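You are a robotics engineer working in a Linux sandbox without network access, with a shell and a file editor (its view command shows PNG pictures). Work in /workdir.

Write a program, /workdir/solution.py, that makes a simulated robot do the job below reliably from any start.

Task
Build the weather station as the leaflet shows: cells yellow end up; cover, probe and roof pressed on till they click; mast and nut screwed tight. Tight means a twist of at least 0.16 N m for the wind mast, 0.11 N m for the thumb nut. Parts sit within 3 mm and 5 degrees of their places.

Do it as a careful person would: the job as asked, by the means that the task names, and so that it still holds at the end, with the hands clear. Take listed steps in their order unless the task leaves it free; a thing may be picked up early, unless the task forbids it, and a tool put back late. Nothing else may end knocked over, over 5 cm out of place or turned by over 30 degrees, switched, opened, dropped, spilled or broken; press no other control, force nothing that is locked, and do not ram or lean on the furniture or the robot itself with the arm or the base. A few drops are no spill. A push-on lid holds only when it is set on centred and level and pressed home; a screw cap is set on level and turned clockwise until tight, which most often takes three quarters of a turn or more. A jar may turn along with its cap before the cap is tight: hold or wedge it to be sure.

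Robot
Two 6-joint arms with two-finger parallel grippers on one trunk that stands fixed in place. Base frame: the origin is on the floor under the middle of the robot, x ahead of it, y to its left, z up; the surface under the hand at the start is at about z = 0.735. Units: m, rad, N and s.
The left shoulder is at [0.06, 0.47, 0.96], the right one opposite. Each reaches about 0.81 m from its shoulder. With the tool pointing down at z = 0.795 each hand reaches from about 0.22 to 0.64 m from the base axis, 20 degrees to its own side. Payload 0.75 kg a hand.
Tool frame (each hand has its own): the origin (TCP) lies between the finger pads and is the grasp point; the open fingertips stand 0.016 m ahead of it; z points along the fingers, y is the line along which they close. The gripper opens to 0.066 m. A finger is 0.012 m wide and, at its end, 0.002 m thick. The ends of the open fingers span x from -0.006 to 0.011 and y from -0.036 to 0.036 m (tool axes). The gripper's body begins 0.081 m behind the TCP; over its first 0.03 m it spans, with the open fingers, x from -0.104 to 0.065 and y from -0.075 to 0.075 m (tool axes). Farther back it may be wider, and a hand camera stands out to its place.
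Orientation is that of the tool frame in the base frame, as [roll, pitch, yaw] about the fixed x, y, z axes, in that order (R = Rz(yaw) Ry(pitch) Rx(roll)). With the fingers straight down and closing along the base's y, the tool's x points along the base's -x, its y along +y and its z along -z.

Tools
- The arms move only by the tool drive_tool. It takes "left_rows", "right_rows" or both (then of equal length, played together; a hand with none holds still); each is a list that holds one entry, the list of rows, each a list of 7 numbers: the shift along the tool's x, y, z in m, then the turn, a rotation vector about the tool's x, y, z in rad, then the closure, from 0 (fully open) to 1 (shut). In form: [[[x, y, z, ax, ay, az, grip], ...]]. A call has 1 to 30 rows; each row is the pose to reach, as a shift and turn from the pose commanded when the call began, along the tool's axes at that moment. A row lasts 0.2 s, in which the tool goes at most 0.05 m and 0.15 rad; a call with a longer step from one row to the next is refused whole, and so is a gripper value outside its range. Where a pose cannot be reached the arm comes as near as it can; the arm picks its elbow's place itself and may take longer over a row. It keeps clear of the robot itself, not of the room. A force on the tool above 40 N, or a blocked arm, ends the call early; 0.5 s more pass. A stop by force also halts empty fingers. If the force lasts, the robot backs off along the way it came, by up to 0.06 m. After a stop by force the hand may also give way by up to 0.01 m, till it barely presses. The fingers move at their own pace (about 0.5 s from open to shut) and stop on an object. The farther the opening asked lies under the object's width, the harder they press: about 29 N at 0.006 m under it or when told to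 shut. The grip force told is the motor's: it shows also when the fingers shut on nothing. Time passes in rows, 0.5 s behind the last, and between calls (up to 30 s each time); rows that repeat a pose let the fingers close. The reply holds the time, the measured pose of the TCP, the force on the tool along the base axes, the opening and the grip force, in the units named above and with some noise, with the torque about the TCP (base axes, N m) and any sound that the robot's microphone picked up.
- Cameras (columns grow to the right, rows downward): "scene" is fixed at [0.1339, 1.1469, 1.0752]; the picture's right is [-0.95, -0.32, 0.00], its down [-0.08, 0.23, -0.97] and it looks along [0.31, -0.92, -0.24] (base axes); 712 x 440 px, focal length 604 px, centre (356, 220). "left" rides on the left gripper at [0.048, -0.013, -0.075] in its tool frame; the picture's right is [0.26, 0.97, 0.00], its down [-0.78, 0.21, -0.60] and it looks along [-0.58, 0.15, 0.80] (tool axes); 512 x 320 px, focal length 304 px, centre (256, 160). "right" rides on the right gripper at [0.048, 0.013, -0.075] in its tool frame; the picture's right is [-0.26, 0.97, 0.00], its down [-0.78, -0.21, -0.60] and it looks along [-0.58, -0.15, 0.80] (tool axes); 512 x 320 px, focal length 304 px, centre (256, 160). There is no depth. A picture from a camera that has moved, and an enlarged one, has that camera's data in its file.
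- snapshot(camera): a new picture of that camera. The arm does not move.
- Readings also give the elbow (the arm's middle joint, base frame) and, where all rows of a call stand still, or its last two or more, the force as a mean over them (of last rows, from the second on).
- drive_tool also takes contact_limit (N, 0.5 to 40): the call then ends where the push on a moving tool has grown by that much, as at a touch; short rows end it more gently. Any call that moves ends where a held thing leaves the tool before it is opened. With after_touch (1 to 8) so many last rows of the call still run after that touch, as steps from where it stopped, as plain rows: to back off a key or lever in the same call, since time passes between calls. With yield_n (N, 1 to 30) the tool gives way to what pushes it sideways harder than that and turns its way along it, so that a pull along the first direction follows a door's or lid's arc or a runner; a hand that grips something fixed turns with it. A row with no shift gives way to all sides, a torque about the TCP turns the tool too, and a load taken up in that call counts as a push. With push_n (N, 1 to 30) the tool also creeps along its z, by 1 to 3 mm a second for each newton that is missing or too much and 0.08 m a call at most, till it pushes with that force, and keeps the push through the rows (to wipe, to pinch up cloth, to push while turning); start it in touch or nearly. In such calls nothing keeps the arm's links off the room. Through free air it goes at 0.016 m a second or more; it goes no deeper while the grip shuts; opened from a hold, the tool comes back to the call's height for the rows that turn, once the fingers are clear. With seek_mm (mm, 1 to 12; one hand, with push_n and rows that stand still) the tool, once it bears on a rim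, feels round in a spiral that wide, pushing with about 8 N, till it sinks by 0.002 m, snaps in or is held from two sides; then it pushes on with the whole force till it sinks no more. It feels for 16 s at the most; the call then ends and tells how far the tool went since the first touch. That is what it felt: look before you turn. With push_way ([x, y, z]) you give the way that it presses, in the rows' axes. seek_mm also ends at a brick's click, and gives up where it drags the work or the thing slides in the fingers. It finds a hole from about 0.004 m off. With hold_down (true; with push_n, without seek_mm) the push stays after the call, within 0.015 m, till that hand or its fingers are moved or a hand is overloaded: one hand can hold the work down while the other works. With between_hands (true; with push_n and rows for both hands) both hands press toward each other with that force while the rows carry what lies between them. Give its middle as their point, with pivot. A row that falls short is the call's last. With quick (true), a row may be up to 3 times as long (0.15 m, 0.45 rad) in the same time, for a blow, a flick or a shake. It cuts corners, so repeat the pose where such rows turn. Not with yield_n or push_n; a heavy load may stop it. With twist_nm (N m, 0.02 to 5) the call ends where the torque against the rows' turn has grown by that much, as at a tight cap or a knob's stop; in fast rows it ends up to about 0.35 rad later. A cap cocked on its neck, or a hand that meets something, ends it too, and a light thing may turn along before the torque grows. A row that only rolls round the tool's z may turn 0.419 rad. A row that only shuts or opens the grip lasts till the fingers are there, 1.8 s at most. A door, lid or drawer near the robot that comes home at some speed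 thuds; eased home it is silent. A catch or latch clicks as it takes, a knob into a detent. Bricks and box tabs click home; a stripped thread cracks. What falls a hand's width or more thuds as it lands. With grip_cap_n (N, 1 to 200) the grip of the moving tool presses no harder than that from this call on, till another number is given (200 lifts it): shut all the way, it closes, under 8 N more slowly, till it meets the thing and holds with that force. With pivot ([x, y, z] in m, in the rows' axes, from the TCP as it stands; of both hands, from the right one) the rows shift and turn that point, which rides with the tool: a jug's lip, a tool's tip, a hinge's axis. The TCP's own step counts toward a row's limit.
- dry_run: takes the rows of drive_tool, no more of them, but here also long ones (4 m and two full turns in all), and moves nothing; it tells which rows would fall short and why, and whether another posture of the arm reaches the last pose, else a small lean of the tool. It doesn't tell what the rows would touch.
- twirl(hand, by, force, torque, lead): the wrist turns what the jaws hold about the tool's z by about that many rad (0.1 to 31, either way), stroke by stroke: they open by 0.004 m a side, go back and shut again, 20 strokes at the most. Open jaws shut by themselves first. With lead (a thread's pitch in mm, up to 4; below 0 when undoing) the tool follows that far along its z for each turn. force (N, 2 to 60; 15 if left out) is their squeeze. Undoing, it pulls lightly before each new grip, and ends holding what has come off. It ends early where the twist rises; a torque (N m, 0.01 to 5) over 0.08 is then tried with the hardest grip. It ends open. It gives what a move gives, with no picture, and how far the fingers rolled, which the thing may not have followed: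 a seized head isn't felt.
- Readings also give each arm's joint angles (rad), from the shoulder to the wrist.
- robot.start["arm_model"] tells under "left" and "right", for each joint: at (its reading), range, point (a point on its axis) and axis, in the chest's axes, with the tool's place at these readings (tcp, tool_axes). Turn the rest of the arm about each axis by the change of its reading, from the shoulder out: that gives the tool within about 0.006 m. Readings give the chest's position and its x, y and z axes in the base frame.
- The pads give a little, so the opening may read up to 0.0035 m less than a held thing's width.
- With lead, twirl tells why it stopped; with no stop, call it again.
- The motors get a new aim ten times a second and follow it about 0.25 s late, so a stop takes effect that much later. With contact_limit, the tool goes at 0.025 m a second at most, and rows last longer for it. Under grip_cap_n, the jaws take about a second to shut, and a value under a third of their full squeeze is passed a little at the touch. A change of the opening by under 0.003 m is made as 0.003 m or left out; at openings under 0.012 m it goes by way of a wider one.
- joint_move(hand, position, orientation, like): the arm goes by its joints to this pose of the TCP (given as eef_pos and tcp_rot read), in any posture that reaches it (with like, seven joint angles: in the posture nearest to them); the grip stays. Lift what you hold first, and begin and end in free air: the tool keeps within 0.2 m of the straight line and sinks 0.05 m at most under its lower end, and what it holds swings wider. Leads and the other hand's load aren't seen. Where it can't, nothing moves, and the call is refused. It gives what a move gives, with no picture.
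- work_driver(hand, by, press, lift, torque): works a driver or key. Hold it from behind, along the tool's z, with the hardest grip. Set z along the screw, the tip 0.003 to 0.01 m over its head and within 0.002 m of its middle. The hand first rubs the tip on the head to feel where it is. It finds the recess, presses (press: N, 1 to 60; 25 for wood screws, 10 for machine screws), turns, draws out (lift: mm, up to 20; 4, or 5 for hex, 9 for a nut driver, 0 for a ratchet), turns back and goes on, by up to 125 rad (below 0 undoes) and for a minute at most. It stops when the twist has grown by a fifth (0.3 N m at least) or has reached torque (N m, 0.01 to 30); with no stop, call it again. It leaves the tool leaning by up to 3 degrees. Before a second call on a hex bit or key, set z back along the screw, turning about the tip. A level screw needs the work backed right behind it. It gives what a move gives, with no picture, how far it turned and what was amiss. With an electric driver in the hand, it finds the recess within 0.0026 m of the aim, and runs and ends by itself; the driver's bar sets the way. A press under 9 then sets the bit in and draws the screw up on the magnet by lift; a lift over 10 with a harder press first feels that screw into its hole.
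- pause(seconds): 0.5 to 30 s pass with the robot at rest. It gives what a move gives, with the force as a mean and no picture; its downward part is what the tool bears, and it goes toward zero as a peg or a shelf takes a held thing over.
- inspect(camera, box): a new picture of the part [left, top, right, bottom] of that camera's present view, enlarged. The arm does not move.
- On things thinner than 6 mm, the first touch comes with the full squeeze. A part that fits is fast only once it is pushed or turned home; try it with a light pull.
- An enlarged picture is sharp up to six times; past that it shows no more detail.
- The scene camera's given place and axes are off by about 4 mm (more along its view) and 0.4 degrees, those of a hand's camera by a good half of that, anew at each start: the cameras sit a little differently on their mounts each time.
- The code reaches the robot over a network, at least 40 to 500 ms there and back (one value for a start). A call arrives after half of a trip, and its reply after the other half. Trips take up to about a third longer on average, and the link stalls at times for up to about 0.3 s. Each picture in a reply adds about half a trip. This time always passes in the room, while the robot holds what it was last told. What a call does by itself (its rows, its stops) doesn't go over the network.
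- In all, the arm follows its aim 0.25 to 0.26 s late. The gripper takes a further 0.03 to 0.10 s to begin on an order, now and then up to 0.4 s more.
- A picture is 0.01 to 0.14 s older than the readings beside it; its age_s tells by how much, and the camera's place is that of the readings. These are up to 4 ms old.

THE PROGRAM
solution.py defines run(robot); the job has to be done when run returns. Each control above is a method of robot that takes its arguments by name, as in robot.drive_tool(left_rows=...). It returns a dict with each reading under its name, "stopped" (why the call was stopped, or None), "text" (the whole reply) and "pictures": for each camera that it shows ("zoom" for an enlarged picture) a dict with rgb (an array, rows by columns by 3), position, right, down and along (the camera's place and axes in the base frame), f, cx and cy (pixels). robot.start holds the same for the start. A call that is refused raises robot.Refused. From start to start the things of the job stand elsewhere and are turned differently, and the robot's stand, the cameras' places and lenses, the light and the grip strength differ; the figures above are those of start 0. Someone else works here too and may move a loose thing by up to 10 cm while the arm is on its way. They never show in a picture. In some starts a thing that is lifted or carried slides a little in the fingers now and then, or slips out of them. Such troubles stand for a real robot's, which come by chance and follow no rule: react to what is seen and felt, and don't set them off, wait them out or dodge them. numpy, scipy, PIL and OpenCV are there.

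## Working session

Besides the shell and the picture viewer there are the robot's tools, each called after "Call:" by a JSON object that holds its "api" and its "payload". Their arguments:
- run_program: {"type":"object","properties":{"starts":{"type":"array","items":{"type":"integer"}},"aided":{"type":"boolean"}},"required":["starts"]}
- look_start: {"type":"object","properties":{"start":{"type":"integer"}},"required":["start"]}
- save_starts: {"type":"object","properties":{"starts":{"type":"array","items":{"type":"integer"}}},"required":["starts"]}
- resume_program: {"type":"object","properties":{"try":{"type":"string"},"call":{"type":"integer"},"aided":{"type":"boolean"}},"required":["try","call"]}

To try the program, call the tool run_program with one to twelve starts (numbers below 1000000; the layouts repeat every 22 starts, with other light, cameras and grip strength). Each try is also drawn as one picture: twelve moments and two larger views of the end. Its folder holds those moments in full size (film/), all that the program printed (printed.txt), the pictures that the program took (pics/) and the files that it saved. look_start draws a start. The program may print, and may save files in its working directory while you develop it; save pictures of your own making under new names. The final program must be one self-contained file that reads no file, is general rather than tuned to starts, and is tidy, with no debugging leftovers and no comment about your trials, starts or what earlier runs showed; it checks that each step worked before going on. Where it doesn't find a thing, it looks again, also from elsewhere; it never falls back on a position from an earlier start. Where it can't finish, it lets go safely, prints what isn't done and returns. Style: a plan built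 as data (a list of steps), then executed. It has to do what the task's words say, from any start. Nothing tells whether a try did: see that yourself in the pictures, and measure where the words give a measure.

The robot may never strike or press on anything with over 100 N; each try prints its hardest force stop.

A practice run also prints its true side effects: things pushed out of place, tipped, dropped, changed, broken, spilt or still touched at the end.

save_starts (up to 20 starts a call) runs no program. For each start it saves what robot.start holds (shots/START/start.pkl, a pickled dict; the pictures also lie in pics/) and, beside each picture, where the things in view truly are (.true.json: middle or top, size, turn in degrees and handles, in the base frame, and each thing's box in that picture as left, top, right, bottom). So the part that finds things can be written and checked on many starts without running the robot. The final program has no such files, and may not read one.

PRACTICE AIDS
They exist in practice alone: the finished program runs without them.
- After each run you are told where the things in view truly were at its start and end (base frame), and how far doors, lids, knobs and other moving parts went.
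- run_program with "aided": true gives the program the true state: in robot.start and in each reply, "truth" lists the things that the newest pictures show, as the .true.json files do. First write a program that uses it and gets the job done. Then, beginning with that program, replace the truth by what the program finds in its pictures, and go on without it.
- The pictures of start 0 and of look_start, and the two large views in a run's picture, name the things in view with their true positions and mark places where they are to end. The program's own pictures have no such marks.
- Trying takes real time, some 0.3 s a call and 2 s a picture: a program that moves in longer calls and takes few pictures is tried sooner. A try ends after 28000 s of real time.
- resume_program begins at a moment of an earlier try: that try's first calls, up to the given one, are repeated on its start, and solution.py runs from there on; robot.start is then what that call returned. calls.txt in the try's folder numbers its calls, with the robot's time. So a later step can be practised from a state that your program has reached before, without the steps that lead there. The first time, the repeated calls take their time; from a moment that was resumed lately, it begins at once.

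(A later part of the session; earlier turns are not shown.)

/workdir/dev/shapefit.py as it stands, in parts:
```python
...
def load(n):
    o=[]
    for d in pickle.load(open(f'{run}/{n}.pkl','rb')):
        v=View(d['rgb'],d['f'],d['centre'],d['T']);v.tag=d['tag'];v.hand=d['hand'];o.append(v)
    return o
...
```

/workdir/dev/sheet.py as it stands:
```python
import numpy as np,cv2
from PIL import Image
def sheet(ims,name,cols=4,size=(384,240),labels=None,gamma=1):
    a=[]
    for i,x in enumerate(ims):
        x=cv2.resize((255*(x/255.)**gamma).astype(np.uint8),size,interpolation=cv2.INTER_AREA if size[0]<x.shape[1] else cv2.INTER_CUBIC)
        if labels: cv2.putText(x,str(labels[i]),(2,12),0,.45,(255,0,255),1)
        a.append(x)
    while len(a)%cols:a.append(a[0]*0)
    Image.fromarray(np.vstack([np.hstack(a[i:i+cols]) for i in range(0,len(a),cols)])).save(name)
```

```bash
cd /workdir && cat src/e_search.py dev/found.py dev/cal.py dev/lib.py dev/det.py
```

```text
# ------------------------------------------------------------ finding things

VOXEL = 3 * MM
TABLE_AREA = np.array([[0.20, -0.57], [0.80, 0.72]])
# The ways a part may rest: (tip about x, tip about y, yaw steps, degrees that they span).
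UPRIGHT, UPSIDE_DOWN = (0, 0, 1, 360), (180, 0, 1, 360)
RESTS = {
    "cell": [UPRIGHT, (0, 90, 16, 360), UPSIDE_DOWN],
    "cover": [(90, 0, 12, 180), (0, 90, 12, 180), (0, 0, 12, 180)],
    "probe": [UPRIGHT, (0, 90, 16, 180)],
    "louvre": [UPRIGHT, UPSIDE_DOWN],
    "roof": [UPRIGHT, (160, 0, 6, 360)],
    "tube": [UPRIGHT, (0, 90, 12, 180)],
    "funnel": [UPRIGHT, (0, 59, 12, 360), UPSIDE_DOWN],
    "mast": [UPRIGHT, (0, 94, 48, 360)],
    "rotor": [(0, 0, 12, 120), (180, 0, 12, 120)],
    "ring": [UPRIGHT, (0, 40, 6, 360), (0, 90, 4, 180)],
    "vane": [(0, 0, 48, 360), (80, 0, 48, 360), (-80, 0, 48, 360)],
    "nut": [UPRIGHT, (0, 90, 8, 360), UPSIDE_DOWN],
}


def resting(kind, rotation, place):
    """The pose in which a part, turned so, has its middle over `place` and its lowest point at its height."""
    shape = SHAPES[kind]
    middle = rotation @ shape.middle
    return pose(np.asarray(place) - [middle[0], middle[1], (shape.points @ rotation[2]).min()], rotation)


def gather_votes(views, colours, area, heights):
    """For each colour, how much of it the views show at each voxel: arrays by z, y and x."""
    size = tuple(int(n) for n in (area[1] - area[0]) / VOXEL)
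    total = np.zeros((len(heights), size[1], size[0], len(colours) + 1), np.float32)
    for view in views:
        rgb = cv2.GaussianBlur(view.rgb, (0, 0), 0.7) * view.gain
        layers = np.dstack([likeness(rgb, c) * view.free for c in colours] + [view.free]).astype(np.float32)
        lens = np.array([[view.f, 0, view.centre[0] - 0.5], [0, view.f, view.centre[1] - 0.5], [0, 0, 1]])
        for k, z in enumerate(heights):
            M = lens @ inv(view.T)[:3] @ [[VOXEL, 0, area[0, 0]], [0, VOXEL, area[0, 1]], [0, 0, z], [0, 0, 1]]
            depth = (M[2, 0] * np.arange(size[0]) + M[2, 1] * np.arange(size[1])[:, None] + M[2, 2])[..., None]
            weight = np.where(depth > 0.05, 0.09 / (0.03 + depth ** 2), 0).astype(np.float32)
            total[k] += weight * cv2.warpPerspective(layers, M, size, flags=cv2.INTER_LINEAR | cv2.WARP_INVERSE_MAP)
    return {c: total[..., k] / (total[..., -1] + 0.2) for k, c in enumerate(colours)}


@functools.cache
def stencils(kind):
    """For each way of resting: its rotation, and weighted voxels in and around the part."""
    shape, found, chance = SHAPES[kind], [], np.random.default_rng(0)
    low, high = shape.points.min(0) - 9 * MM, shape.points.max(0) + 9 * MM
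    cloud = chance.uniform(low, high, (30000, 3))
    gap, groups = shape.distance(cloud), []
    colours = sorted({p.colour for p in shape.solids} - {"steel"})
    for colour in colours:
        own = np.min([p.distance(cloud) for p in shape.solids if p.colour == colour], 0)
        groups += [(colour, cloud[own < 0.2 * MM][:120 // len(colours)], 1 / len(colours)),
                   (colour, cloud[(gap > 4 * MM) & (own < 9 * MM)][:200 // len(colours)], -1 / len(colours))]
    for about_x, about_y, steps, span in RESTS[kind]:
        for yaw in np.arange(steps) * span / steps:
            R = rot_z(yaw * DEG) @ rot_y(about_y * DEG) @ rot_x(about_x * DEG)
            entries = []
            for colour, points, weight in groups:
                cells = np.round(apply(resting(kind, R, (0, 0, -VOXEL / 2)), points) / VOXEL).astype(int)
                cells = cells[(cells[:, 2] >= 0) & (cells[:, 2] < 25)]
                entries += [(colour, cell, weight / len(cells)) for cell in cells]
            found.append((R, entries))
    return found


def likely_poses(kind, votes, area, mat, count):
    """The poses on the mat or the table at which the votes look most like this part."""
    pad, found = 36, []
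    colours = {p.colour for p in SHAPES[kind].solids} - {"steel"}
    padded = {c: np.pad(votes[c], ((0, 0), (pad, pad), (pad, pad))) for c in colours}
    rows, columns = next(iter(votes.values())).shape[1:]
    places = np.dstack(np.meshgrid(np.arange(columns), np.arange(rows))) * VOXEL + area[0]
    off_mat = mat.shape.distance(apply(inv(mat.T), np.dstack([places, np.full((rows, columns), mat.middle[2])])))
    for lift, allowed in ((0, off_mat > -4 * MM), (3, off_mat < 15 * MM)):
        seeds = np.any([votes[c][lift:lift + 16].max(0) > 0.4 for c in colours], 0)
        v, u = np.nonzero(allowed & ndimage.maximum_filter(seeds, 1 + 2 * int(SHAPES[kind].radius / 3 / VOXEL)))
        index = np.ravel_multi_index((lift, v + pad, u + pad), next(iter(padded.values())).shape)
        for R, entries in stencils(kind) if len(index) else ():
            score = np.zeros(len(index), np.float32)
            for colour, (x, y, z), weight in entries:
                score += weight * padded[colour].ravel()[index + (z * (rows + 2 * pad) + y) * (columns + 2 * pad) + x]
            for _ in range(count):
                best = np.argmax(score)
                ground = mat.T[2, 3] - MAT_THICKNESS + lift * VOXEL
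                found.append((float(score[best]), resting(kind, R, np.r_[places[v[best], u[best]], ground])))
                score[np.hypot(v - v[best], u - u[best]) < 7] = -1
    spots = []
    for score, T in sorted(found, key=lambda item: -item[0]):
        thing = Thing(kind, T)
        spot = next((s for s in spots if norm((s[0].middle - thing.middle)[:2]) < 22 * MM), None)
        if score > 0.12 and spot is None and len(spots) < count:
            spots.append([thing])
        elif score > 0.12 and spot and len(spot) < 4 and all(norm(t.T[2] - T[2]) > 0.002 or
                                                             t.T[:3, 0] @ T[:3, 0] + t.T[:3, 2] @ T[:3, 2] < 0.3 for t in spot):
            spot.append(thing)
    guesses = [thing for spot in spots for thing in spot]
    if kind in ("probe", "mast"):
        guesses.append(Thing(kind, mat.T @ pose(np.array(HOMES[kind][1]) * MM)))
    return guesses


def heights_over_ground(points, mat):
    local = apply(inv(mat.T), points)
    on_mat = (np.abs(local[:, :2]) < mat.shape.points[:, :2].max(0)).all(1)
    return local[:, 2] + np.where(on_mat, 0, MAT_THICKNESS)


def at_home(thing, mat):
    """Whether a part stands in its holder."""
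    return thing.kind in HOMES and lean(thing.T) < 15 * DEG \
        and norm(apply(inv(mat.T), thing.T[:3, 3]) - np.array(HOMES[thing.kind][1]) * MM) < 8 * MM


def on_edge(thing, mat):
    """Whether a part lies across the mat's edge."""
    return np.ptp(heights_over_ground(apply(thing.T, thing.shape.points) * [1, 1, 0], mat)) > 0.8 * MAT_THICKNESS


def resting_belief(thing, mat, shift):
    """A prior for a part that rests where it was last thought to be, give or take `shift`."""
    tip = 0.2 if on_edge(thing, mat) or 0.15 < abs(thing.T[2, 2]) < 0.99 or thing.kind == "vane" else 0.03
    return belief(thing, (shift, shift, 3 * MM), (tip, tip, 0.2))


def best_views(thing, views, count):
    """The views that show most of a thing."""
    points = apply(thing.T, thing.shape.skin[::max(1, len(thing.shape.skin) // 60)])
    worth = [view.shows(view.project(points)).mean() ** 2 * view.f / view.depth(thing.middle)
             if view.depth(thing.middle) > 0.05 else 0 for view in views]
    return [views[i] for i in np.argsort(worth)[::-1][:count] if worth[i] > 0.15 * max(worth)]


def colouring(thing, views, scene):
    """How well the pixels that a thing would cover have its colours, from 0 to 1."""
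    shares = {}
    for view in views:
        eye, around = view.T[:3, 3], in_line(view, thing, scene)
        corners = view.project(apply(thing.T, thing.shape.points))
        pixels = np.dstack(np.meshgrid(*np.linspace(corners.min(0), corners.max(0), 22).T)).reshape(-1, 2)
        pixels = pixels[view.shows(pixels)]
        if len(pixels) == 0:
            continue
        pieces, rays = [(p, thing.T) for p in thing.shape.solids] + around, view.rays(pixels)
        entries = np.array([p.entry((eye - T[:3, 3]) @ T[:3, :3], rays @ T[:3, :3]) for p, T in pieces])
        front, rgb = np.where(np.isfinite(entries.min(0)), entries.argmin(0), -1), view.colours(pixels[None])[0]
        for k, piece in enumerate(thing.shape.solids):
            if piece.colour != "steel":
                shares.setdefault(piece.colour, []).extend(likeness(rgb[front == k], piece.colour))
    means = [np.mean(share) for share in shares.values() if len(share) > 8]
    return float(np.prod(means)) ** (1 / len(means)) if means else 0.0


def openness(cover, views):
    """Above zero if the cover's foot looks open or its head looks shut; None if neither end shows."""
    grid = np.array(list(itertools.product(np.linspace(-17, 17, 9), np.linspace(-8, 8, 5)))) * MM
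    signs = []
    for view, (sign, z) in itertools.product(views, ((1, 0.0), (-1, cover.shape.height))):
        points = apply(cover.T, np.c_[grid, np.full(len(grid), z)])
        facing, pixels = -sign * unit(view.T[:3, 3] - points.mean(0)) @ cover.T[:3, 2], view.project(points)
        if facing > 0.25 and view.shows(pixels).all():
            rgb = view.colours(pixels[None])[0]
            if np.median(rgb[:, 2] - rgb[:, 0]) > 5:
                signs.append(sign * math.log(78 / np.percentile(rgb[:, 2], 30)))
    print(np.round(signs,1))
    return float(np.mean(signs)) if signs else None


def turn_over(thing):
    """Swaps a part's two ends."""
    thing.T = turned(thing.T, math.pi * thing.T[:3, 1], thing.middle)


def overlap(a, b):
    """How deep two things reach into each other."""
    if norm(a.middle - b.middle) > a.shape.radius + b.shape.radius:
        return 0.0
    return max(-x.shape.distance(apply(inv(x.T) @ y.T, np.vstack([y.shape.skin, y.shape.middle]))).min()
               for x, y in ((a, b), (b, a)))


def clear_votes(votes, corner, thing):
    """Takes away the votes on, over and under a known thing."""
    taken = np.zeros(next(iter(votes.values())).shape[1:], np.uint8)
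    for piece in thing.shape.solids:
        cells = np.round((apply(thing.T, piece.points)[:, :2] - corner) / VOXEL).astype(np.int32)
        cv2.fillConvexPoly(taken, cv2.convexHull(cells), 1)
    for volume in votes.values():
        volume[:, ndimage.maximum_filter(taken, 11 if thing.kind == "leaflet" else 3) > 0] = 0


def rate(thing, views, mat, scene):
    """Fits a guess at a resting part to the views; returns how believable it is, from 0 to 1."""
    views = best_views(thing, views, 7)
    if len(views) < 2 or colouring(thing, views, scene) < 0.2:
        return 0.0
    reaches = (12, 10, 8)[:3 if thing.kind in ("cover", "funnel") else 0] + (6, 4, 2.5, 1.5, 1)
    support, _ = fit({thing: resting_belief(thing, mat, 8 * MM)}, views, scene, reaches)[thing]
    gap = 0 if at_home(thing, mat) else heights_over_ground(apply(thing.T, thing.shape.skin), mat).min()
    usual = 0.8 if thing.T[2, 2] < -0.5 else 1.0
    return usual * support * colouring(thing, views, scene) / (1 + (gap / (7 * MM)) ** 2)


def search(wanted, views, mat, scene, area=TABLE_AREA):
    """Looks for loose parts, given as {kind: number}, that are not among the things of the scene."""
    colours = sorted({p.colour for kind in wanted for p in SHAPES[kind].solids} - {"steel"})
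    heights = mat.T[2, 3] - MAT_THICKNESS + VOXEL * (0.5 + np.arange(28))
    votes = gather_votes(views, colours, area, heights)
    found = []
    for least in (0.55, 0.4, 0.25):
        known = scene + found
        solid = [thing for thing in known if thing.kind not in HOLDERS]
        for thing in solid:
            clear_votes(votes, area[0], thing)
        missing = {kind: number - sum(t.kind == kind for t in found) for kind, number in wanted.items()}
        guesses = [thing for kind, number in missing.items() if number
                   for thing in likely_poses(kind, votes, area, mat, number + 2)]
        for rating, _, thing in sorted(((rate(t, views, mat, known), k, t) for k, t in enumerate(guesses)), reverse=True):
            if rating > least and missing[thing.kind] and all(overlap(thing, other) < 4 * MM for other in solid):
                missing[thing.kind] -= 1
                thing.rating = rating
                found.append(thing)
                solid.append(thing)
    return found


def balance(views, table):
    """The gains that give the mat, which fills most of the work area, its usual colour."""
    area = np.array(list(itertools.product(np.linspace(0.44, 0.68, 25), np.linspace(-0.35, 0.45, 80), [table])))
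    pixels = [view.project(area)[view.shows(view.project(area))] for view in views]
    rgb = np.vstack([view.colours(p[None])[0] / view.gain for view, p in zip(views, pixels) if len(p)])
    usual = np.median(rgb, 0)
    for _ in range(4):
        usual = np.median(rgb[np.linalg.norm(rgb - usual, axis=1) < 0.25 * norm(usual)], 0)
    return (np.array([134, 95, 62]) / usual).astype(np.float32)


def find_board(views, table):
    """Finds the mat, and the base on it."""
    votes = gather_votes(views, ["mat"], TABLE_AREA, [table + MAT_THICKNESS])["mat"][0]
    labels, count = ndimage.label(ndimage.binary_opening(votes > 0.5, iterations=3))
    if count == 0:
        raise Trouble("the mat is nowhere to be seen")
    cells = np.argwhere(labels == 1 + np.argmax(np.bincount(labels.ravel())[1:]))[:, ::-1]
    corners = cv2.boxPoints(cv2.minAreaRect(cells.astype(np.float32))) * VOXEL + TABLE_AREA[0]
    along = max(corners[1] - corners[0], corners[2] - corners[1], key=norm)
    R = rot_z(heading(along * -np.sign(along[1])))
    mat = Thing("mat", pose(np.r_[corners.mean(0), table + MAT_THICKNESS] - R @ SHAPES["mat"].middle * [1, 1, 0], R))
    fit({mat: belief(mat, 10 * MM, 0.02)}, views, (), (14, 9, 5, 3, 2))
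    rated = []
    for yaw in (0, math.pi):
        base = Thing("base", mat.T @ pose(rotation=rot_z(yaw)))
        near = best_views(base, views, 16)
        rated.append((fit({base: belief(base, 10 * MM, 0.02)}, near, (), (12, 8, 5, 3, 2, 1))[base][0], yaw, base))
    support, _, base = max(rated)
    if support < 0.5:
        raise Trouble("the station's base is nowhere to be seen")
    return mat, base
import pickle
class View:
    def __init__(s,pic,arm=None,q=None,T=None):
        s.rgb=np.asarray(pic['rgb']);s.f=pic['f'];s.centre=np.array([pic['cx'],pic['cy']]);s.arm=arm;s.q=q
        s.T=T if T is not None else arm.camera_at(q,arm.errors); s.free=None
    def project(s,P):
        c=apply(inv(s.T),P);return c[...,:2]/c[...,2:]*s.f+s.centre
class Arm:
    def __init__(s,robot,name):
        s.robot=robot;s.name=name;st=robot.start
        s.shoulder=np.array(st['arm_model'][name]['point'][1])+st['chest position']
        s.take(st);s.aim=s.read.copy();s.errors=np.zeros(11);s.closure=0
        s.mount=inv(s.read)@camera_pose(st['pictures'][name])
    def take(s,r):
        s.r=r;s.read=pose(r[s.name+'_eef_pos'],Rotation.from_euler('xyz',r[s.name+'_tcp_rot']).as_matrix());s.q=inverse(s.shoulder,s.read);s.width=r[s.name+'_width']
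    def hand_at(s,q,e): return forward(s.shoulder,q+np.r_[e[:5],0])@pose(e[5:8],rot(e[8:]))
    def camera_at(s,q,e): return s.hand_at(q,e)@s.mount
    def joints(s,T): e=s.errors;return inverse(s.shoulder,T@inv(pose(e[5:8],rot(e[8:]))))-np.r_[e[:5],0]
    def play(s,ps,**k):
        for i in range(0,len(ps),30):
            rows=[[*(inv(s.aim)@P)[:3,3],*rotvec((inv(s.aim)@P)[:3,:3]),s.closure] for P in ps[i:i+30]]
            r=s.robot.drive_tool(**{s.name+'_rows':[rows]},**k);s.take(r);s.aim=ps[i:i+30][-1]
            if r['stopped']: print('stopped',r['stopped']);s.aim=s.read.copy();break
        return r
    def go(s,T,hold=1):
        q0=inverse(s.shoulder,s.aim);q=s.joints(T)
        if joint_margin(q)<0: print('limit',s.name,np.round(q,2))
        n=1
        while True:
            ps=[forward(s.shoulder,q0+(q-q0)*i/n) for i in range(n+1)]
            d=np.array([difference(a,b) for a,b in zip(ps,ps[1:])])
            if np.linalg.norm(d[:,:3],axis=1).max()<.045 and np.linalg.norm(d[:,3:],axis=1).max()<.14:break
            n+=1
        return s.play(ps[1:]+[ps[-1]]*hold)
    def look(s,box=None):
        pic=s.robot.snapshot(camera=s.name)['pictures'][s.name] if box is None else s.robot.inspect(camera=s.name,box=[int(b) for b in box])['pictures']['zoom']
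        v=View(pic,s,inverse(s.shoulder,camera_pose(pic)@inv(s.mount)));v.width=s.width;return v
    def zoom(s,p,r):
        c=apply(inv(s.camera_at(s.q,s.errors)),p);uv=c[:2]/c[2]*303.8+[256,160];h=max(27,r/c[2]*304);w=h*1.6
        uv=np.clip(uv,[w,h],[512-w,320-h]);return s.look([uv[0]-w,uv[1]-h,uv[0]+w,uv[1]+h])
    def __getstate__(s): return {k:v for k,v in s.__dict__.items() if k!='robot'}
# x, y (to the hand's own side), z, azimuth, tilt, twist about the vertical
SURVEY=[(.25,.48,1.05,15,-18,0),(.34,.42,1.07,60,-8,0),(.37,.52,1.07,0,0,0),(.50,.44,1.05,65,0,0),(.50,.52,1.05,0,5,0),
 (.55,.58,1.02,0,0,-85),(.55,.42,1.03,0,15,-45),(.44,.36,1.07,-30,15,0),(.38,.46,1.03,-90,0,0),(.25,.30,1.05,10,-20,0),(.25,.06,1.04,0,-16,0),(.36,.20,1.08,0,0,45),
 (.48,.22,1.05,-25,10,0),(.54,.24,1.01,-60,25,30),(.50,.12,1.03,-10,28,0),(.44,.10,1.08,20,20,-30),(.36,.06,1.05,0,0,0),(.42,.0,1.02,-45,25,45),(.40,.22,1.0,-80,20,50),(.50,.34,1.0,0,0,-100)]
def survey(arms):
    views=[]
    for a,b in ((arms[0],arms[1]),(arms[1],arms[0])):
        sg=1 if a.name=='left' else -1
        b.go(pose([.25,-sg*.45,1.08],pointing(0)))
        vs=[]
        for x,y,z,az,t,tw in SURVEY:
            a.go(pose([x,sg*y,z],pointing(sg*az*DEG,t*DEG,-sg*tw*DEG)),hold=2);vs.append(a.look())
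        m=np.percentile([v.rgb.max(2) for v in vs],80,axis=0)<95
        for v in vs:v.free=~m
        views+=vs
    arms[1].go(pose([.25,-.45,1.08],pointing(0)))
    return views
def dump(name,views): pickle.dump([dict(rgb=v.rgb,f=v.f,centre=v.centre,T=v.T,q=v.q,hand=v.arm.name,width=v.width,tag=getattr(v,'tag',None),other=getattr(v,'other',None)) for v in views],open(name,'wb'))
exec(open('dev/lib.py').read())
class A:
    def __init__(s,n,m,sh,w): s.name=n;s.mount=m;s.shoulder=sh;s.errors=np.zeros(12);s.width=w
    def camera_at(s,q,e): return forward(s.shoulder,q+e[:6])@pose(e[6:9],rot(e[9:]))@s.mount
for st in sys.argv[1:]:
    run=glob.glob(f'runs/00[78]_start{st}')[0];C=pickle.load(open(run+'/cal.pkl','rb'));R=pickle.load(open(run+'/raw.pkl','rb'))
    arms=[A(n,C['mount'][i],C['sh'][i],R[20*i]['width']) for i,n in enumerate(HANDS)]
    V=[View(d['rgb'],d['f'],d['centre'],d['T'],arms[HANDS.index(d['hand'])],d['q']) for d in R];t0=time.time()
    for a in arms:
        vs=[v for v in V if v.arm is a];seat_camera(a,vs)
        free=~View(vs[0].rgb,vs[0].f,vs[0].centre,a.mount).cover([p.points for p in hand_shape(66).solids[:4]],3)
        for v in vs:v.free=free;v.T=a.camera_at(v.q,a.errors)
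        g=balance(vs,.735);print(g,end=" ")
        for v in vs:v.gain=g
    tr=find_tracks(V);calibrate(arms,V,tr)
    m=[t['centre'] for t in C['truth'] if t['name']=='wind mast'][0];b=pose([m[0],m[1]+.225,.744],rot_z(-math.pi/2))
    mat,base=find_board(V,.735)
    def show():
        print(st,'mat',difference(b,mat.T)*np.r_[[1e3]*3,[57.3]*3],'base',difference(b,base.T)*np.r_[[1e3]*3,[57.3]*3],'%.0f'%(time.time()-t0))
    for it in range(1):
        lev=turned(np.eye(4),swing(mat.T[:3,2],UP),mat.T[:3,3]);lev[2,3]+=.744-mat.T[2,3]
        calibrate(arms,V,tr,lev);mat,base=find_board(V,.735);show()
    pickle.dump((V,mat.T,base.T,C['truth']),open(f'dev/v{st}.pkl','wb'))
import sys,glob,pickle,time;sys.path.insert(0,'dev')
from sheet import *
for f in sorted(glob.glob('src/*.py')):exec(compile(open(f).read(),f,'exec'))
np.set_printoptions(suppress=True,precision=2,linewidth=170)
def draw(v,ths,scene=None,g=.6):
    im=(255*(v.rgb/255.)**g).astype(np.uint8)
    for th in ths:
        if v.depth(th.middle)<.03:continue
        P,N,I=outline(v,th,in_line(v,th,scene or ths),200)
        for u in v.project(P): cv2.circle(im,(int(u[0]*16-8),int(u[1]*16-8)),8,(0,255,0),-1,shift=4)
    return im
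def kind_of(t): return t['name'].split()[-1]
exec(open('dev/lib.py').read())
class A:pass
WANT=dict(cell=2,cover=1,probe=1,louvre=4,roof=1,tube=1,funnel=1,mast=1,rotor=1,ring=1,vane=1,nut=1)
for st in sys.argv[1:]:
    V,m,b,tr=pickle.load(open(f'dev/v{st}.pkl','rb'));mat=Thing('mat',m);base=Thing('base',b);t0=time.time()
    F=search(WANT,V,mat,[base]+[Thing(k,m) for k in HOLDERS+['leaflet']])
    mm=[t['centre'] for t in tr if t['name']=='wind mast'][0];W=pose([mm[0],mm[1]+.225,.744],rot_z(-math.pi/2))@inv(m)
    out=[]
    for t in F:
        if t.rating>.6 and t.T[2,2]>.99:continue
        c=apply(W,apply(t.T,[-.005,0,.02]) if t.kind in('vane',) else apply(t.T,[0,0,t.shape.height/2]));cs=[x for x in tr if kind_of(x)==t.kind];x=min(cs,key=lambda x:norm(x['centre']-c)) if cs else None
        out.append(f"{t.kind}:{t.rating:.2f} "+(f"{'' if norm(c-x['centre'])<.003 or t.kind=='rotor' else np.round((c-x['centre'])*1e3).astype(int)}{'' if abs(lean(t.T)/DEG-x['tilt'])<4 else (round(lean(t.T)/DEG),x['tilt'])}" if x else f'?{c}'))
    print(st,len(F),'%.0fs'%(time.time()-t0),'missing',[k for k in WANT if sum(t.kind==k for t in F)<WANT[k]],'\n  '+' | '.join(out))
    pickle.dump([(t.kind,t.T) for t in F],open(f'dev/f{st}.pkl','wb'))
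```

```bash
cd /workdir && ls start0/pics pics shots/0 runs && cat dev/sheet.py && cat shots/0/pics/*scene*.true.json | head -c 5000
```

```text
pics:
a.png
all0.png
all12.png
all18.png
all6.png
g.png
leaf.png

runs:
002_start0
003_start0
004_start0
004_start1
005_start0
006_start0
007_start1
008_start0
008_start11
008_start14
008_start16
008_start18
008_start2
008_start7
009_start1
009_start7
010_start1
011_start1

shots/0:
pics
start.pkl

start0/pics:
000_left.json
000_left.png
000_right.json
000_right.png
000_scene.json
000_scene.png
import numpy as np,cv2
from PIL import Image
def sheet(ims,name,cols=4,size=(384,240),labels=None,gamma=1):
    a=[]
    for i,x in enumerate(ims):
        x=cv2.resize((255*(x/255.)**gamma).astype(np.uint8),size,interpolation=cv2.INTER_AREA if size[0]<x.shape[1] else cv2.INTER_CUBIC)
        if labels: cv2.putText(x,str(labels[i]),(2,12),0,.45,(255,0,255),1)
        a.append(x)
    while len(a)%cols:a.append(a[0]*0)
    Image.fromarray(np.vstack([np.hstack(a[i:i+cols]) for i in range(0,len(a),cols)])).save(name)
{"time_s": 0.0, "things": [{"name": "penlight cell", "centre": [0.611, 0.104, 0.769], "size": [0.014, 0.014, 0.05], "yaw": 56.0, "tilt": 0, "foot_top_z": [0.744, 0.794], "box": [287, 216, 295, 241]}, {"name": "penlight cell", "centre": [0.583, 0.55, 0.769], "size": [0.014, 0.014, 0.05], "yaw": -136.0, "tilt": 0, "foot_top_z": [0.744, 0.794], "box": [156, 297, 171, 332]}, {"name": "shield louvre", "centre": [0.386, 0.139, 0.75], "size": [0.052, 0.052, 0.013], "yaw": 74.0, "tilt": 19, "foot_top_z": [0.733, 0.766], "box": [384, 247, 413, 265]}, {"name": "shield louvre", "centre": [0.378, 0.513, 0.748], "size": [0.052, 0.052, 0.013], "yaw": 134.0, "tilt": 15, "foot_top_z": [0.732, 0.763], "box": [305, 331, 348, 360]}, {"name": "shield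 louvre", "centre": [0.437, 0.35, 0.75], "size": [0.052, 0.052, 0.013], "yaw": -40.0, "tilt": 0, "foot_top_z": [0.744, 0.757], "box": [312, 283, 347, 301]}, {"name": "shield louvre", "centre": [0.49, 0.538, 0.75], "size": [0.052, 0.052, 0.013], "yaw": -93.0, "tilt": 0, "foot_top_z": [0.744, 0.757], "box": [213, 327, 257, 351]}, {"name": "rain tube", "centre": [0.448, 0.035, 0.779], "size": [0.034, 0.034, 0.07], "yaw": -173.0, "tilt": 0, "foot_top_z": [0.744, 0.814], "box": [373, 203, 390, 242]}, {"name": "rain funnel", "centre": [0.408, -0.314, 0.751], "size": [0.052, 0.052, 0.032], "yaw": 87.0, "tilt": 0, "foot_top_z": [0.735, 0.767], "box": [425, 193, 447, 208]}, {"name": "cup rotor", "centre": [0.675, -0.259, 0.759], "size": [0.1, 0.111, 0.03], "yaw": 128.0, "tilt": 0, "foot_top_z": [0.744, 0.774], "box": [302, 187, 344, 205]}, {"name": "spacer ring", "centre": [0.54, -0.285, 0.745], "size": [0.022, 0.022, 0.008], "yaw": -169.0, "tilt": 40, "foot_top_z": [0.733, 0.756], "box": [377, 200, 386, 204]}, {"name": "wind vane", "centre": [0.645, -0.026, 0.764], "size": [0.164, 0.022, 0.04], "yaw": -90.0, "tilt": 0, "foot_top_z": [0.744, 0.784], "box": [285, 199, 316, 231]}, {"name": "cell cover", "centre": [0.548, 0.616, 0.754], "size": [0.047, 0.028, 0.055], "yaw": -40.0, "tilt": 90, "foot_top_z": [0.735, 0.772], "box": [125, 330, 185, 383]}, {"name": "temperature probe", "centre": [0.63, 0.365, 0.786], "size": [0.014, 0.014, 0.072], "yaw": -90.0, "tilt": 0, "foot_top_z": [0.75, 0.822], "box": [204, 235, 215, 276]}, {"name": "shield roof", "centre": [0.557, 0.361, 0.753], "size": [0.052, 0.052, 0.019], "yaw": 121.0, "tilt": 0, "foot_top_z": [0.744, 0.763], "box": [237, 274, 271, 294]}, {"name": "wind mast", "centre": [0.54, -0.075, 0.834], "size": [0.028, 0.028, 0.17], "yaw":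 -90.0, "tilt": 0, "foot_top_z": [0.749, 0.919], "box": [348, 143, 361, 217]}, {"name": "thumb nut", "centre": [0.396, -0.06, 0.752], "size": [0.026, 0.026, 0.016], "yaw": 40.0, "tilt": 0, "foot_top_z": [0.744, 0.76], "box": [411, 221, 424, 231]}]}
```

View /workdir/start0/pics/000_scene.png

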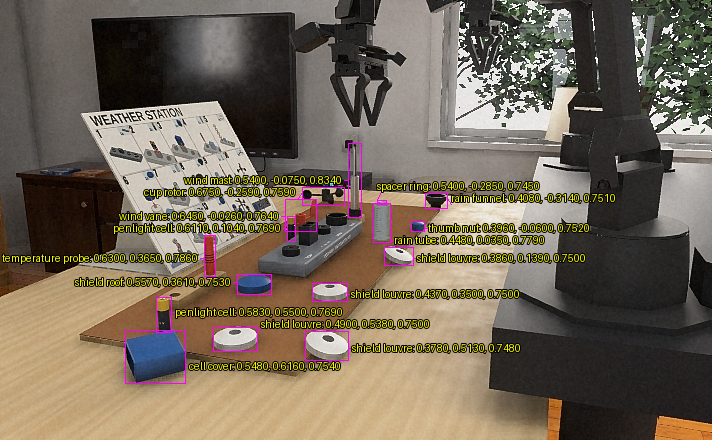

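View /workdir/pics/leaf.png

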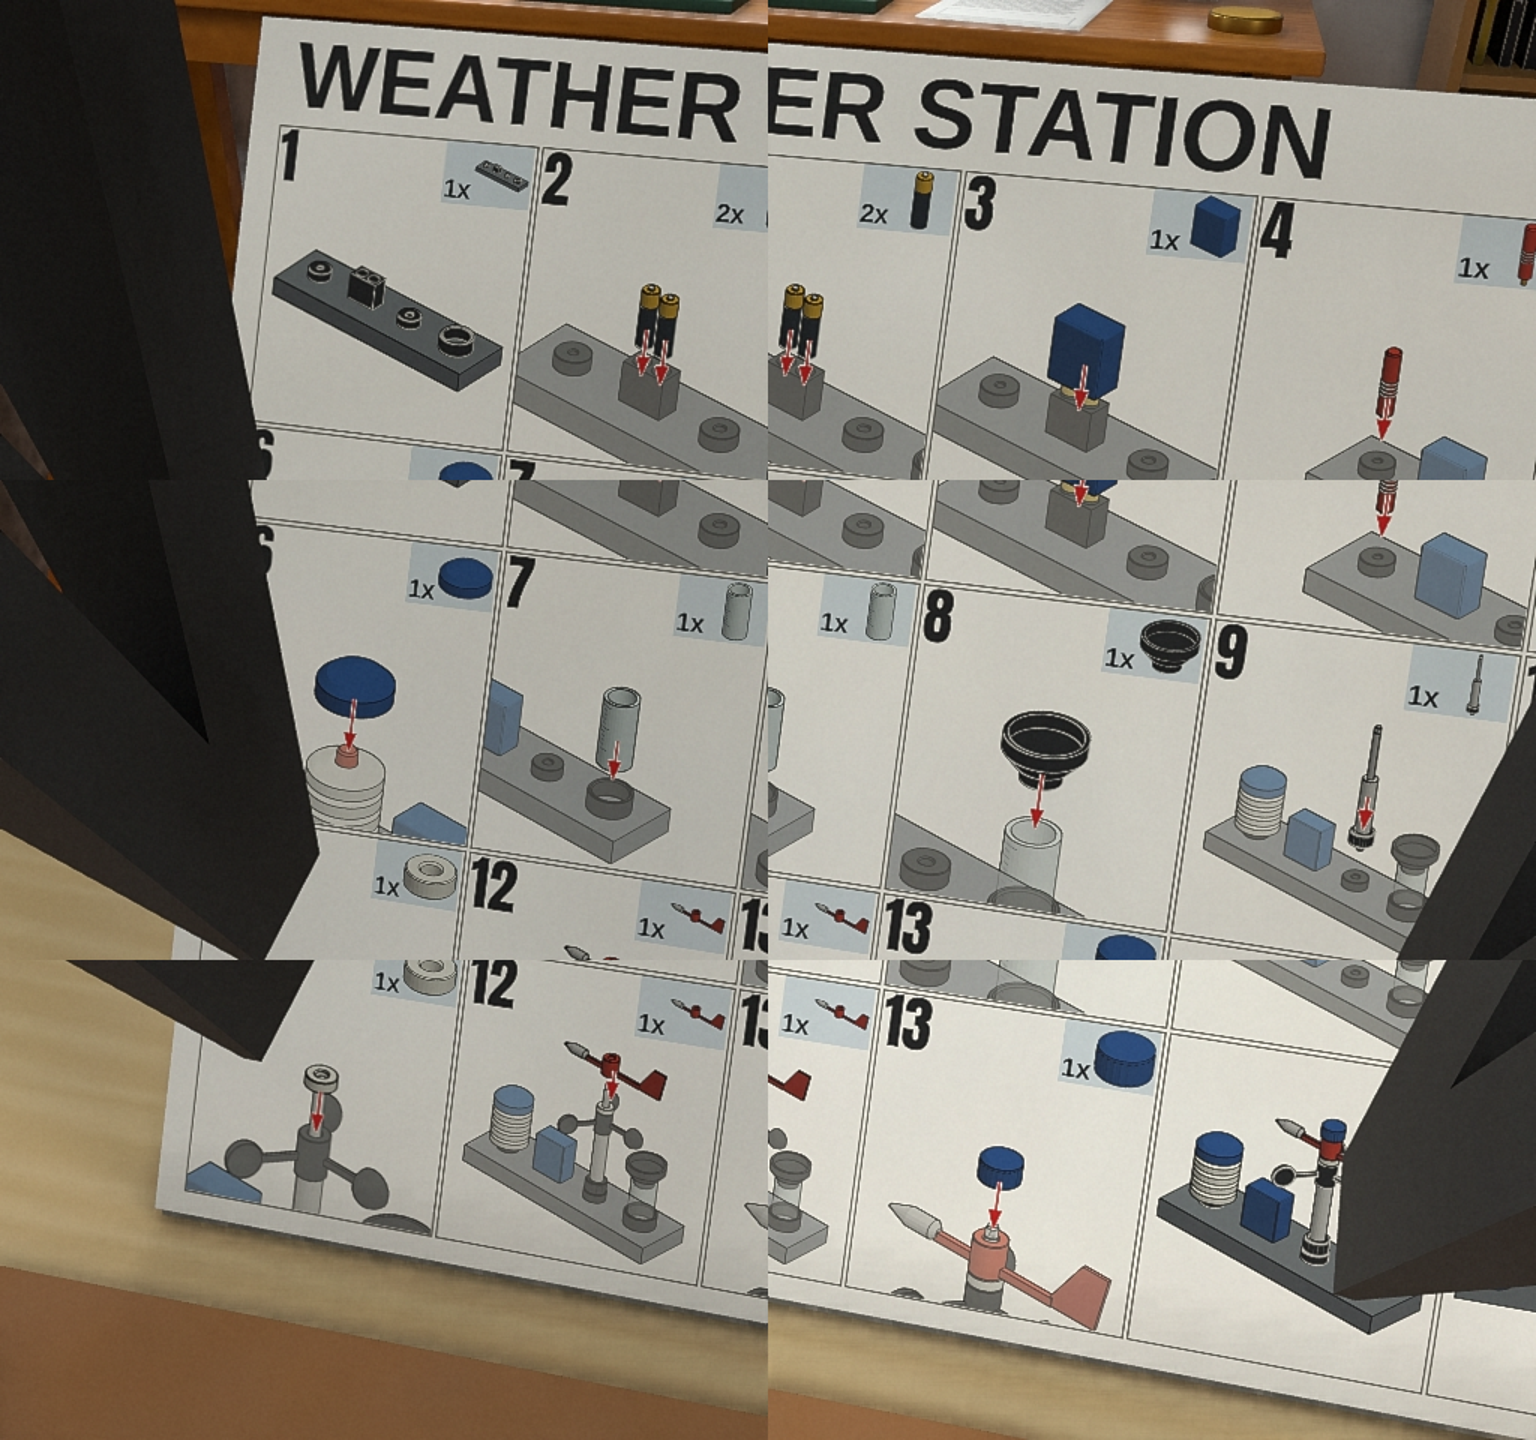

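```bash
cd /workdir && python3 -c "
import pickle,glob,json
import numpy as np
for s in range(20):
    fs=glob.glob(f'shots/{s}/pics/*.true.json'); T={}
    for f in fs:
        for t in json.load(open(f))['things']: T[(t['name'],tuple(t['centre']))]=t
    m=[t for t in T.values() if t['name']=='wind mast'][0]['centre']
    print(s,'base',round(m[0],2),round(m[1]+.225,2),' '.join(f\"{t['name'].split()[-1][:4]}({t['centre'][0]:.2f},{t['centre'][1]:.2f}{',t%d'%t['tilt'] if t['tilt']>3 and 'cover' not in t['name'] else ''})\" for t in T.values() if t['name'].split()[-1] not in('mast','probe','board','base')))
"; sed -n 1,400p solution.py | tail -60
```

```text
0 base 0.54 0.15 cell(0.61,0.10) cell(0.58,0.55) louv(0.39,0.14,t19) louv(0.38,0.51,t15) louv(0.44,0.35) louv(0.49,0.54) tube(0.45,0.04) funn(0.41,-0.31) roto(0.68,-0.26) ring(0.54,-0.28,t40) vane(0.65,-0.03) cove(0.55,0.62) roof(0.56,0.36) nut(0.40,-0.06)
1 base 0.54 0.1 cell(0.40,0.26) cell(0.57,0.56) louv(0.42,0.04) louv(0.34,0.44) louv(0.65,0.20) louv(0.52,0.35) tube(0.41,0.21) funn(0.40,-0.12) roto(0.62,-0.27) ring(0.57,-0.08) vane(0.57,-0.17) cove(0.65,0.49) roof(0.51,0.48) nut(0.40,-0.36)
2 base 0.54 0.1 cell(0.69,0.36) cell(0.53,0.56) louv(0.44,0.29) louv(0.39,0.42) louv(0.43,0.19) louv(0.40,0.11) tube(0.41,0.01) funn(0.47,-0.16) roto(0.65,-0.34,t7) ring(0.49,-0.36) vane(0.61,-0.23) cove(0.58,0.31) roof(0.67,0.54,t15) nut(0.51,-0.29)
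3 base 0.54 0.05 cell(0.52,0.33) cell(0.47,0.37) louv(0.45,0.09) louv(0.42,0.46) louv(0.60,0.46) louv(0.45,0.20) tube(0.48,-0.20) funn(0.49,-0.32) roto(0.69,-0.32) ring(0.59,-0.21) vane(0.65,-0.13) cove(0.69,0.42) roof(0.49,0.47) nut(0.51,-0.42)
4 base 0.54 0.05 cell(0.48,0.27) cell(0.59,0.41) louv(0.55,0.33) louv(0.29,0.33) louv(0.70,0.39,t17) louv(0.69,0.51) tube(0.46,-0.41) funn(0.44,0.02) roto(0.67,-0.36) ring(0.48,-0.31) vane(0.64,0.07) cove(0.53,0.52) roof(0.53,0.42) nut(0.55,-0.32)
5 base 0.54 -0.05 cell(0.52,0.30) cell(0.61,0.32) louv(0.45,-0.03) louv(0.32,0.23) louv(0.45,0.20) louv(0.42,0.10) tube(0.45,-0.43) funn(0.39,-0.15) roto(0.54,-0.48) ring(0.59,-0.27) vane(0.64,-0.07) cove(0.63,0.38) roof(0.54,0.37) nut(0.39,-0.26)
6 base 0.54 0.05 cell(0.58,0.28) cell(0.53,0.37) louv(0.52,0.28) louv(0.37,0.45,t12) louv(0.69,0.33,t20) louv(0.59,0.52) tube(0.55,-0.41) funn(0.41,-0.41) roto(0.68,-0.35) ring(0.63,-0.20) vane(0.43,0.04) cove(0.67,0.44) roof(0.39,0.25) nut(0.48,-0.29)
7 base 0.54 0.05 cell(0.45,0.26) cell(0.57,0.38) louv(0.43,0.31) louv(0.38,0.41,t14) louv(0.44,0.07) louv(0.56,0.29) tube(0.39,-0.18) funn(0.49,-0.41) roto(0.69,-0.41,t7) ring(0.44,-0.25) vane(0.65,-0.13) cove(0.57,0.49) roof(0.66,0.46) nut(0.57,-0.22)
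8 base 0.54 0.05 cell(0.43,0.25) cell(0.59,0.40) louv(0.50,0.47) louv(0.39,0.37) louv(0.68,0.50,t11) louv(0.69,0.38,t19) tube(0.44,-0.13) funn(0.54,-0.24) roto(0.46,-0.42,t7) ring(0.42,-0.19) vane(0.63,0.04) cove(0.58,0.51) roof(0.53,0.26) nut(0.46,-0.29)
9 base 0.54 0.1 cell(0.59,0.36) cell(0.57,0.56) louv(0.40,0.28) louv(0.32,0.45) louv(0.63,0.07) louv(0.52,0.40) tube(0.60,-0.36) funn(0.63,-0.13) roto(0.68,-0.24) vane(0.42,0.07) cove(0.68,0.52) roof(0.46,0.52) nut(0.47,-0.21)
10 base 0.54 0.05 cell(0.63,0.21) cell(0.50,0.25) louv(0.40,0.05) louv(0.39,0.34,t19) louv(0.38,0.20,t17) louv(0.64,0.13) tube(0.47,0.04) funn(0.45,-0.29) roto(0.64,-0.36) ring(0.53,-0.34) vane(0.65,-0.13) cove(0.45,0.52) roof(0.59,0.52) nut(0.53,-0.29)
11 base 0.59 0.05 cell(0.43,0.31) cell(0.63,0.33) louv(0.45,0.13) louv(0.39,0.39) louv(0.52,0.45) louv(0.58,0.25) tube(0.49,-0.12) funn(0.54,-0.42,t59) roto(0.67,-0.35) ring(0.58,-0.24) vane(0.70,-0.19) cove(0.73,0.42) roof(0.62,0.50,t13) nut(0.49,-0.24)
12 base 0.54 0.05 cell(0.51,0.32) cell(0.64,0.48) louv(0.41,0.14) louv(0.41,0.41) louv(0.39,0.03,t18) louv(0.56,0.35) tube(0.40,-0.13) funn(0.58,-0.23) roto(0.62,-0.36) ring(0.52,-0.28) vane(0.65,-0.13) cove(0.64,0.20) roof(0.47,0.52) nut(0.45,-0.04)
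13 base 0.54 0.1 cell(0.66,0.33) cell(0.59,0.55) louv(0.64,0.19) louv(0.29,0.47) louv(0.39,0.06,t20) louv(0.45,0.23) tube(0.43,-0.07) funn(0.36,-0.18,t59) roto(0.58,-0.35,t11) ring(0.59,-0.15) vane(0.65,-0.08) cove(0.54,0.34) roof(0.44,0.57) nut(0.51,-0.23)
14 base 0.54 -0.05 cell(0.36,0.19,t90) cell(0.57,0.26) louv(0.40,-0.10) louv(0.32,0.27) louv(0.58,0.32) louv(0.58,0.42) tube(0.43,-0.23) funn(0.43,-0.30) roto(0.62,-0.44) ring(0.48,-0.39) vane(0.65,-0.23) cove(0.70,0.26) roof(0.45,0.19) nut(0.46,-0.47)
15 base 0.59 0.05 cell(0.52,0.19) cell(0.60,0.50) louv(0.60,0.40) louv(0.47,0.33) louv(0.47,0.11) louv(0.74,0.48,t16) tube(0.62,-0.26) funn(0.47,-0.23) roto(0.73,-0.35) ring(0.48,-0.33) vane(0.45,-0.06) cove(0.56,0.28) roof(0.54,0.48) nut(0.60,-0.42)
16 base 0.59 0.0 cell(0.53,0.26) cell(0.54,0.36) louv(0.63,0.33) louv(0.48,0.34) louv(0.50,-0.01) louv(0.63,0.23) tube(0.46,0.10) funn(0.46,-0.12) roto(0.74,-0.42) ring(0.51,-0.33) vane(0.69,-0.18) cove(0.74,0.45) roof(0.63,0.46,t11) nut(0.47,-0.41)
17 base 0.54 0.05 cell(0.47,0.08) cell(0.42,0.33) louv(0.51,0.48,t20) louv(0.40,0.41) louv(0.56,0.39) louv(0.39,0.17) tube(0.40,-0.09) funn(0.55,-0.41) roto(0.68,-0.37) ring(0.60,-0.21) vane(0.65,-0.13) cove(0.44,0.24) roof(0.64,0.57) nut(0.46,-0.30)
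18 base 0.54 0.05 cell(0.39,0.20) cell(0.66,0.51,t90) louv(0.49,0.35) louv(0.28,0.36) louv(0.43,0.12) louv(0.58,0.35) tube(0.35,-0.02,t90) funn(0.45,-0.25) roto(0.67,-0.33) ring(0.59,-0.21) vane(0.65,-0.13) cove(0.56,0.27) roof(0.49,0.48,t19) nut(0.52,-0.41)
19 base 0.54 0.05 cell(0.39,0.28) cell(0.67,0.43) louv(0.40,0.11) louv(0.45,0.41) louv(0.68,0.37) louv(0.38,0.20,t17) tube(0.51,-0.27) funn(0.40,-0.08) roto(0.70,-0.34) ring(0.49,-0.14) vane(0.65,-0.13) cove(0.47,0.20) roof(0.53,0.52) nut(0.42,-0.37)
        s.r=r;s.read=pose(r[s.name+'_eef_pos'],Rotation.from_euler('xyz',r[s.name+'_tcp_rot']).as_matrix());s.q=inverse(s.shoulder,s.read);s.width=r[s.name+'_width']
    def hand_at(s,q,e): return forward(s.shoulder,q+np.r_[e[:5],0])@pose(e[5:8],rot(e[8:]))
    def camera_at(s,q,e): return s.hand_at(q,e)@s.mount
    def joints(s,T): e=s.errors;return inverse(s.shoulder,T@inv(pose(e[5:8],rot(e[8:]))))-np.r_[e[:5],0]
    def play(s,ps,**k):
        for i in range(0,len(ps),30):
            rows=[[*(inv(s.aim)@P)[:3,3],*rotvec((inv(s.aim)@P)[:3,:3]),s.closure] for P in ps[i:i+30]]
            r=s.robot.drive_tool(**{s.name+'_rows':[rows]},**k);s.take(r);s.aim=ps[i:i+30][-1]
            if r['stopped']: print('stopped',r['stopped']);s.aim=s.read.copy();break
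        return r
    def go(s,T,hold=1):
        q0=inverse(s.shoulder,s.aim);q=s.joints(T)
        if joint_margin(q)<0: print('limit',s.name,np.round(q,2))
        n=1
        while True:
            ps=[forward(s.shoulder,q0+(q-q0)*i/n) for i in range(n+1)]
            d=np.array([difference(a,b) for a,b in zip(ps,ps[1:])])
            if np.linalg.norm(d[:,:3],axis=1).max()<.045 and np.linalg.norm(d[:,3:],axis=1).max()<.14:break
            n+=1
        return s.play(ps[1:]+[ps[-1]]*hold)
    def look(s,box=None):
        pic=s.robot.snapshot(camera=s.name)['pictures'][s.name] if box is None else s.robot.inspect(camera=s.name,box=[int(b) for b in box])['pictures']['zoom']
        v=View(pic,s,inverse(s.shoulder,camera_pose(pic)@inv(s.mount)));v.width=s.width;return v
    def zoom(s,p,r):
        c=apply(inv(s.camera_at(s.q,s.errors)),p);uv=c[:2]/c[2]*303.8+[256,160];h=max(27,r/c[2]*304);w=h*1.6
        uv=np.clip(uv,[w,h],[512-w,320-h]);return s.look([uv[0]-w,uv[1]-h,uv[0]+w,uv[1]+h])
    def __getstate__(s): return {k:v for k,v in s.__dict__.items() if k!='robot'}
# x, y (to the hand's own side), z, azimuth, tilt, twist about the vertical
SURVEY=[(.25,.48,1.05,15,-18,0),(.34,.42,1.07,60,-8,0),(.37,.52,1.07,0,0,0),(.50,.44,1.05,65,0,0),(.50,.52,1.05,0,5,0),
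 (.55,.58,1.02,0,0,-85),(.55,.42,1.03,0,15,-45),(.44,.36,1.07,-30,15,0),(.38,.46,1.03,-90,0,0),(.25,.30,1.05,10,-20,0),(.25,.06,1.04,0,-16,0),(.36,.20,1.08,0,0,45),
 (.48,.22,1.05,-25,10,0),(.54,.24,1.01,-60,25,30),(.50,.12,1.03,-10,28,0),(.44,.10,1.08,20,20,-30),(.36,.06,1.05,0,0,0),(.42,.0,1.02,-45,25,45),(.40,.22,1.0,-80,20,50),(.50,.34,1.0,0,0,-100)]
def survey(arms):
    views=[]
    for a,b in ((arms[0],arms[1]),(arms[1],arms[0])):
        sg=1 if a.name=='left' else -1
        b.go(pose([.25,-sg*.45,1.08],pointing(0)))
        vs=[]
        for x,y,z,az,t,tw in SURVEY:
            a.go(pose([x,sg*y,z],pointing(sg*az*DEG,t*DEG,-sg*tw*DEG)),hold=2);vs.append(a.look())
        m=np.percentile([v.rgb.max(2) for v in vs],80,axis=0)<95
        for v in vs:v.free=~m
        views+=vs
    arms[1].go(pose([.25,-.45,1.08],pointing(0)))
    return views
def dump(name,views): pickle.dump([dict(rgb=v.rgb,f=v.f,centre=v.centre,T=v.T,q=v.q,hand=v.arm.name,width=v.width,tag=getattr(v,'tag',None),other=getattr(v,'other',None)) for v in views],open(name,'wb'))
def run(robot):
    arms=[Arm(robot,h) for h in HANDS];log=[]
    L,R=arms;a=L
    R.go(pose([.25,-.45,1.08],pointing(0)))
    for p,az,t,k_ in (((.54,.15,.87),-60,40,{}),((.54,.15,.87),-60,40,dict(yield_n=30)),((.54,.15,.87),-60,40,dict(contact_limit=30)),((.58,.03,.87),-45,42,dict(yield_n=30)),((.35,.3,.86),10,20,dict(yield_n=30))):
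        rng=np.random.default_rng(0)
        a.go(pose(np.r_[p[:2],1.03],pointing(az*DEG,t*DEG)));a.go(pose(p,pointing(az*DEG,t*DEG)))
        c0=inverse(a.shoulder,a.aim);c=c0.copy();d=np.ones(6);rows=[]
        for k in range(44):
            d=np.where(abs(c-c0)>[.012,.028,.018,.018,.018,.018],-np.sign(c-c0),d)
            if k%7!=6:c=c+d*rng.choice([.5,1,2,4,8],6)*1e-3*[.7,1.5,1,1,1,1]
            a.play([forward(a.shoulder,c)]*2,**k_);rows.append(np.r_[c,a.q,a.r[a.name+'_ft_force']])
        if 'yield_n' in k_ and len(log)==1:print(a.r['text'])
        log.append(np.array(rows));a.go(pose(np.r_[p[:2],1.03],pointing(az*DEG,t*DEG)))
    pickle.dump(log,open('log.pkl','wb'))
```

```bash
cd /workdir && cat dev/fr2.py; cat runs/011_start1/printed.txt | head -30; ls runs/011_start1 runs/010_start1; python3 - <<'E'
import pickle,numpy as np
d=pickle.load(open('shots/0/start.pkl','rb'))
for k,v in d.items():
    if k not in('pictures','arm_model','truth'): print(k,repr(v)[:200])
print(d['arm_model']['left']['range'])
E
```

```text
import pickle,numpy as np
exec(open('src/a_base.py').read())
np.set_printoptions(suppress=True,precision=1,linewidth=170)
L=pickle.load(open('runs/011_start1/log.pkl','rb'));sh=np.array([.06,.47,.96])
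lag=[(a[:,:6]-a[:,6:12])*1e3 for a in L]
for i,k in((0,1),(0,2),(1,2)):print('between modes sd',(lag[i]-lag[k])[2:].std(0)/1.414,'own',lag[i].std(0))
a=L[1]
for n in range(0,24):
    print(n,np.diff(a[:,:6],axis=0,prepend=a[:1,:6])[n]*1e3,'lag',lag[1][n],lag[0][n],'cart',difference(forward(sh,a[n,6:12]),forward(sh,a[n,:6]))*1e3)
clock: 106.1
left_eef_pos: [0.533, 0.1565, 0.8463]
left_tcp_rot: [-3.093, 0.658, 2.131]
left_ft_force: [1.0, -1.0, -6.3]
left_torque: [-0.07, -0.23, 0.26]
left_width: 0.0659
left_grip_force: 0.1
left_joint angles: [0.457, 0.595, 0.0, 1.581, 0.775, 0.545, -1.161]
left_elbow: [0.2549, 0.374, 1.1749]
right_eef_pos: [0.249, -0.4493, 1.0796]
right_tcp_rot: [3.124, 0.002, 3.141]
right_ft_force: [5.7, 0.6, 3.1]
right_torque: [-0.05, -0.3, -0.03]
right_width: 0.0659
right_grip_force: 0.1
right_joint angles: [0.091, -0.559, 0.0, 2.018, 0.017, 1.679, 0.093]
right_elbow: [-0.0479, -0.4799, 1.2461]
left joints allow a turn about the tool's z of: [1.92, -4.189]
chest position: [-0.0001, 0.0, 0.96]
chest axes: [[1.0, 0.0, 0.0], [0.0, 1.0, 0.0], [0.0, 0.0, 1.0]]
runs/010_start1:
calls.txt
film
film.png
pics
printed.txt
solution.py

runs/011_start1:
calls.txt
film
film.png
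log.pkl
pics
printed.txt
solution.py
stopped None
text 'clock: 0.0\nleft_eef_pos: [0.411, 0.2642, 1.002]\nleft_tcp_rot: [3.133, -0.014, 3.14]\nleft_ft_force: [0.0, -1.0, -0.4]\nleft_torque: [0.01, -0.02, 0.02]\nleft_width: 0.066\nleft_grip_force: 0.1\nlef
clock 0.0
left_eef_pos [0.411, 0.2642, 1.002]
left_tcp_rot [3.133, -0.014, 3.14]
left_ft_force [0.0, -1.0, -0.4]
left_torque [0.01, -0.02, 0.02]
left_width 0.066
left_grip_force 0.1
left_joint angles [0.531, 0.183, 0.0, 1.529, 0.0, 1.445, 0.527]
left_elbow [0.1569, 0.4131, 1.2441]
right_eef_pos [0.2781, -0.0755, 1.0788]
right_tcp_rot [-3.127, -0.007, -3.136]
right_ft_force [-0.3, 0.5, 0.1]
right_torque [0.03, -0.01, 0.02]
right_width 0.066
right_grip_force 0.0
right_joint angles [1.066, 0.354, 0.0, 1.025, 0.0, 1.78, 1.061]
right_elbow [0.137, -0.3299, 1.2209]
chest position [0.0001, -0.0001, 0.96]
chest axes [[1.0, 0.0004, 0.0], [-0.0004, 1.0, 0.0], [0.0, 0.0, 1.0]]
[[-3.05433, 3.05433], [-1.81514, 1.22173], [0.0, 0.0], [0.03491, 3.10669], [-3.05433, 3.05433], [-1.8326, 2.19911], [-3.05433, 3.05433]]
```

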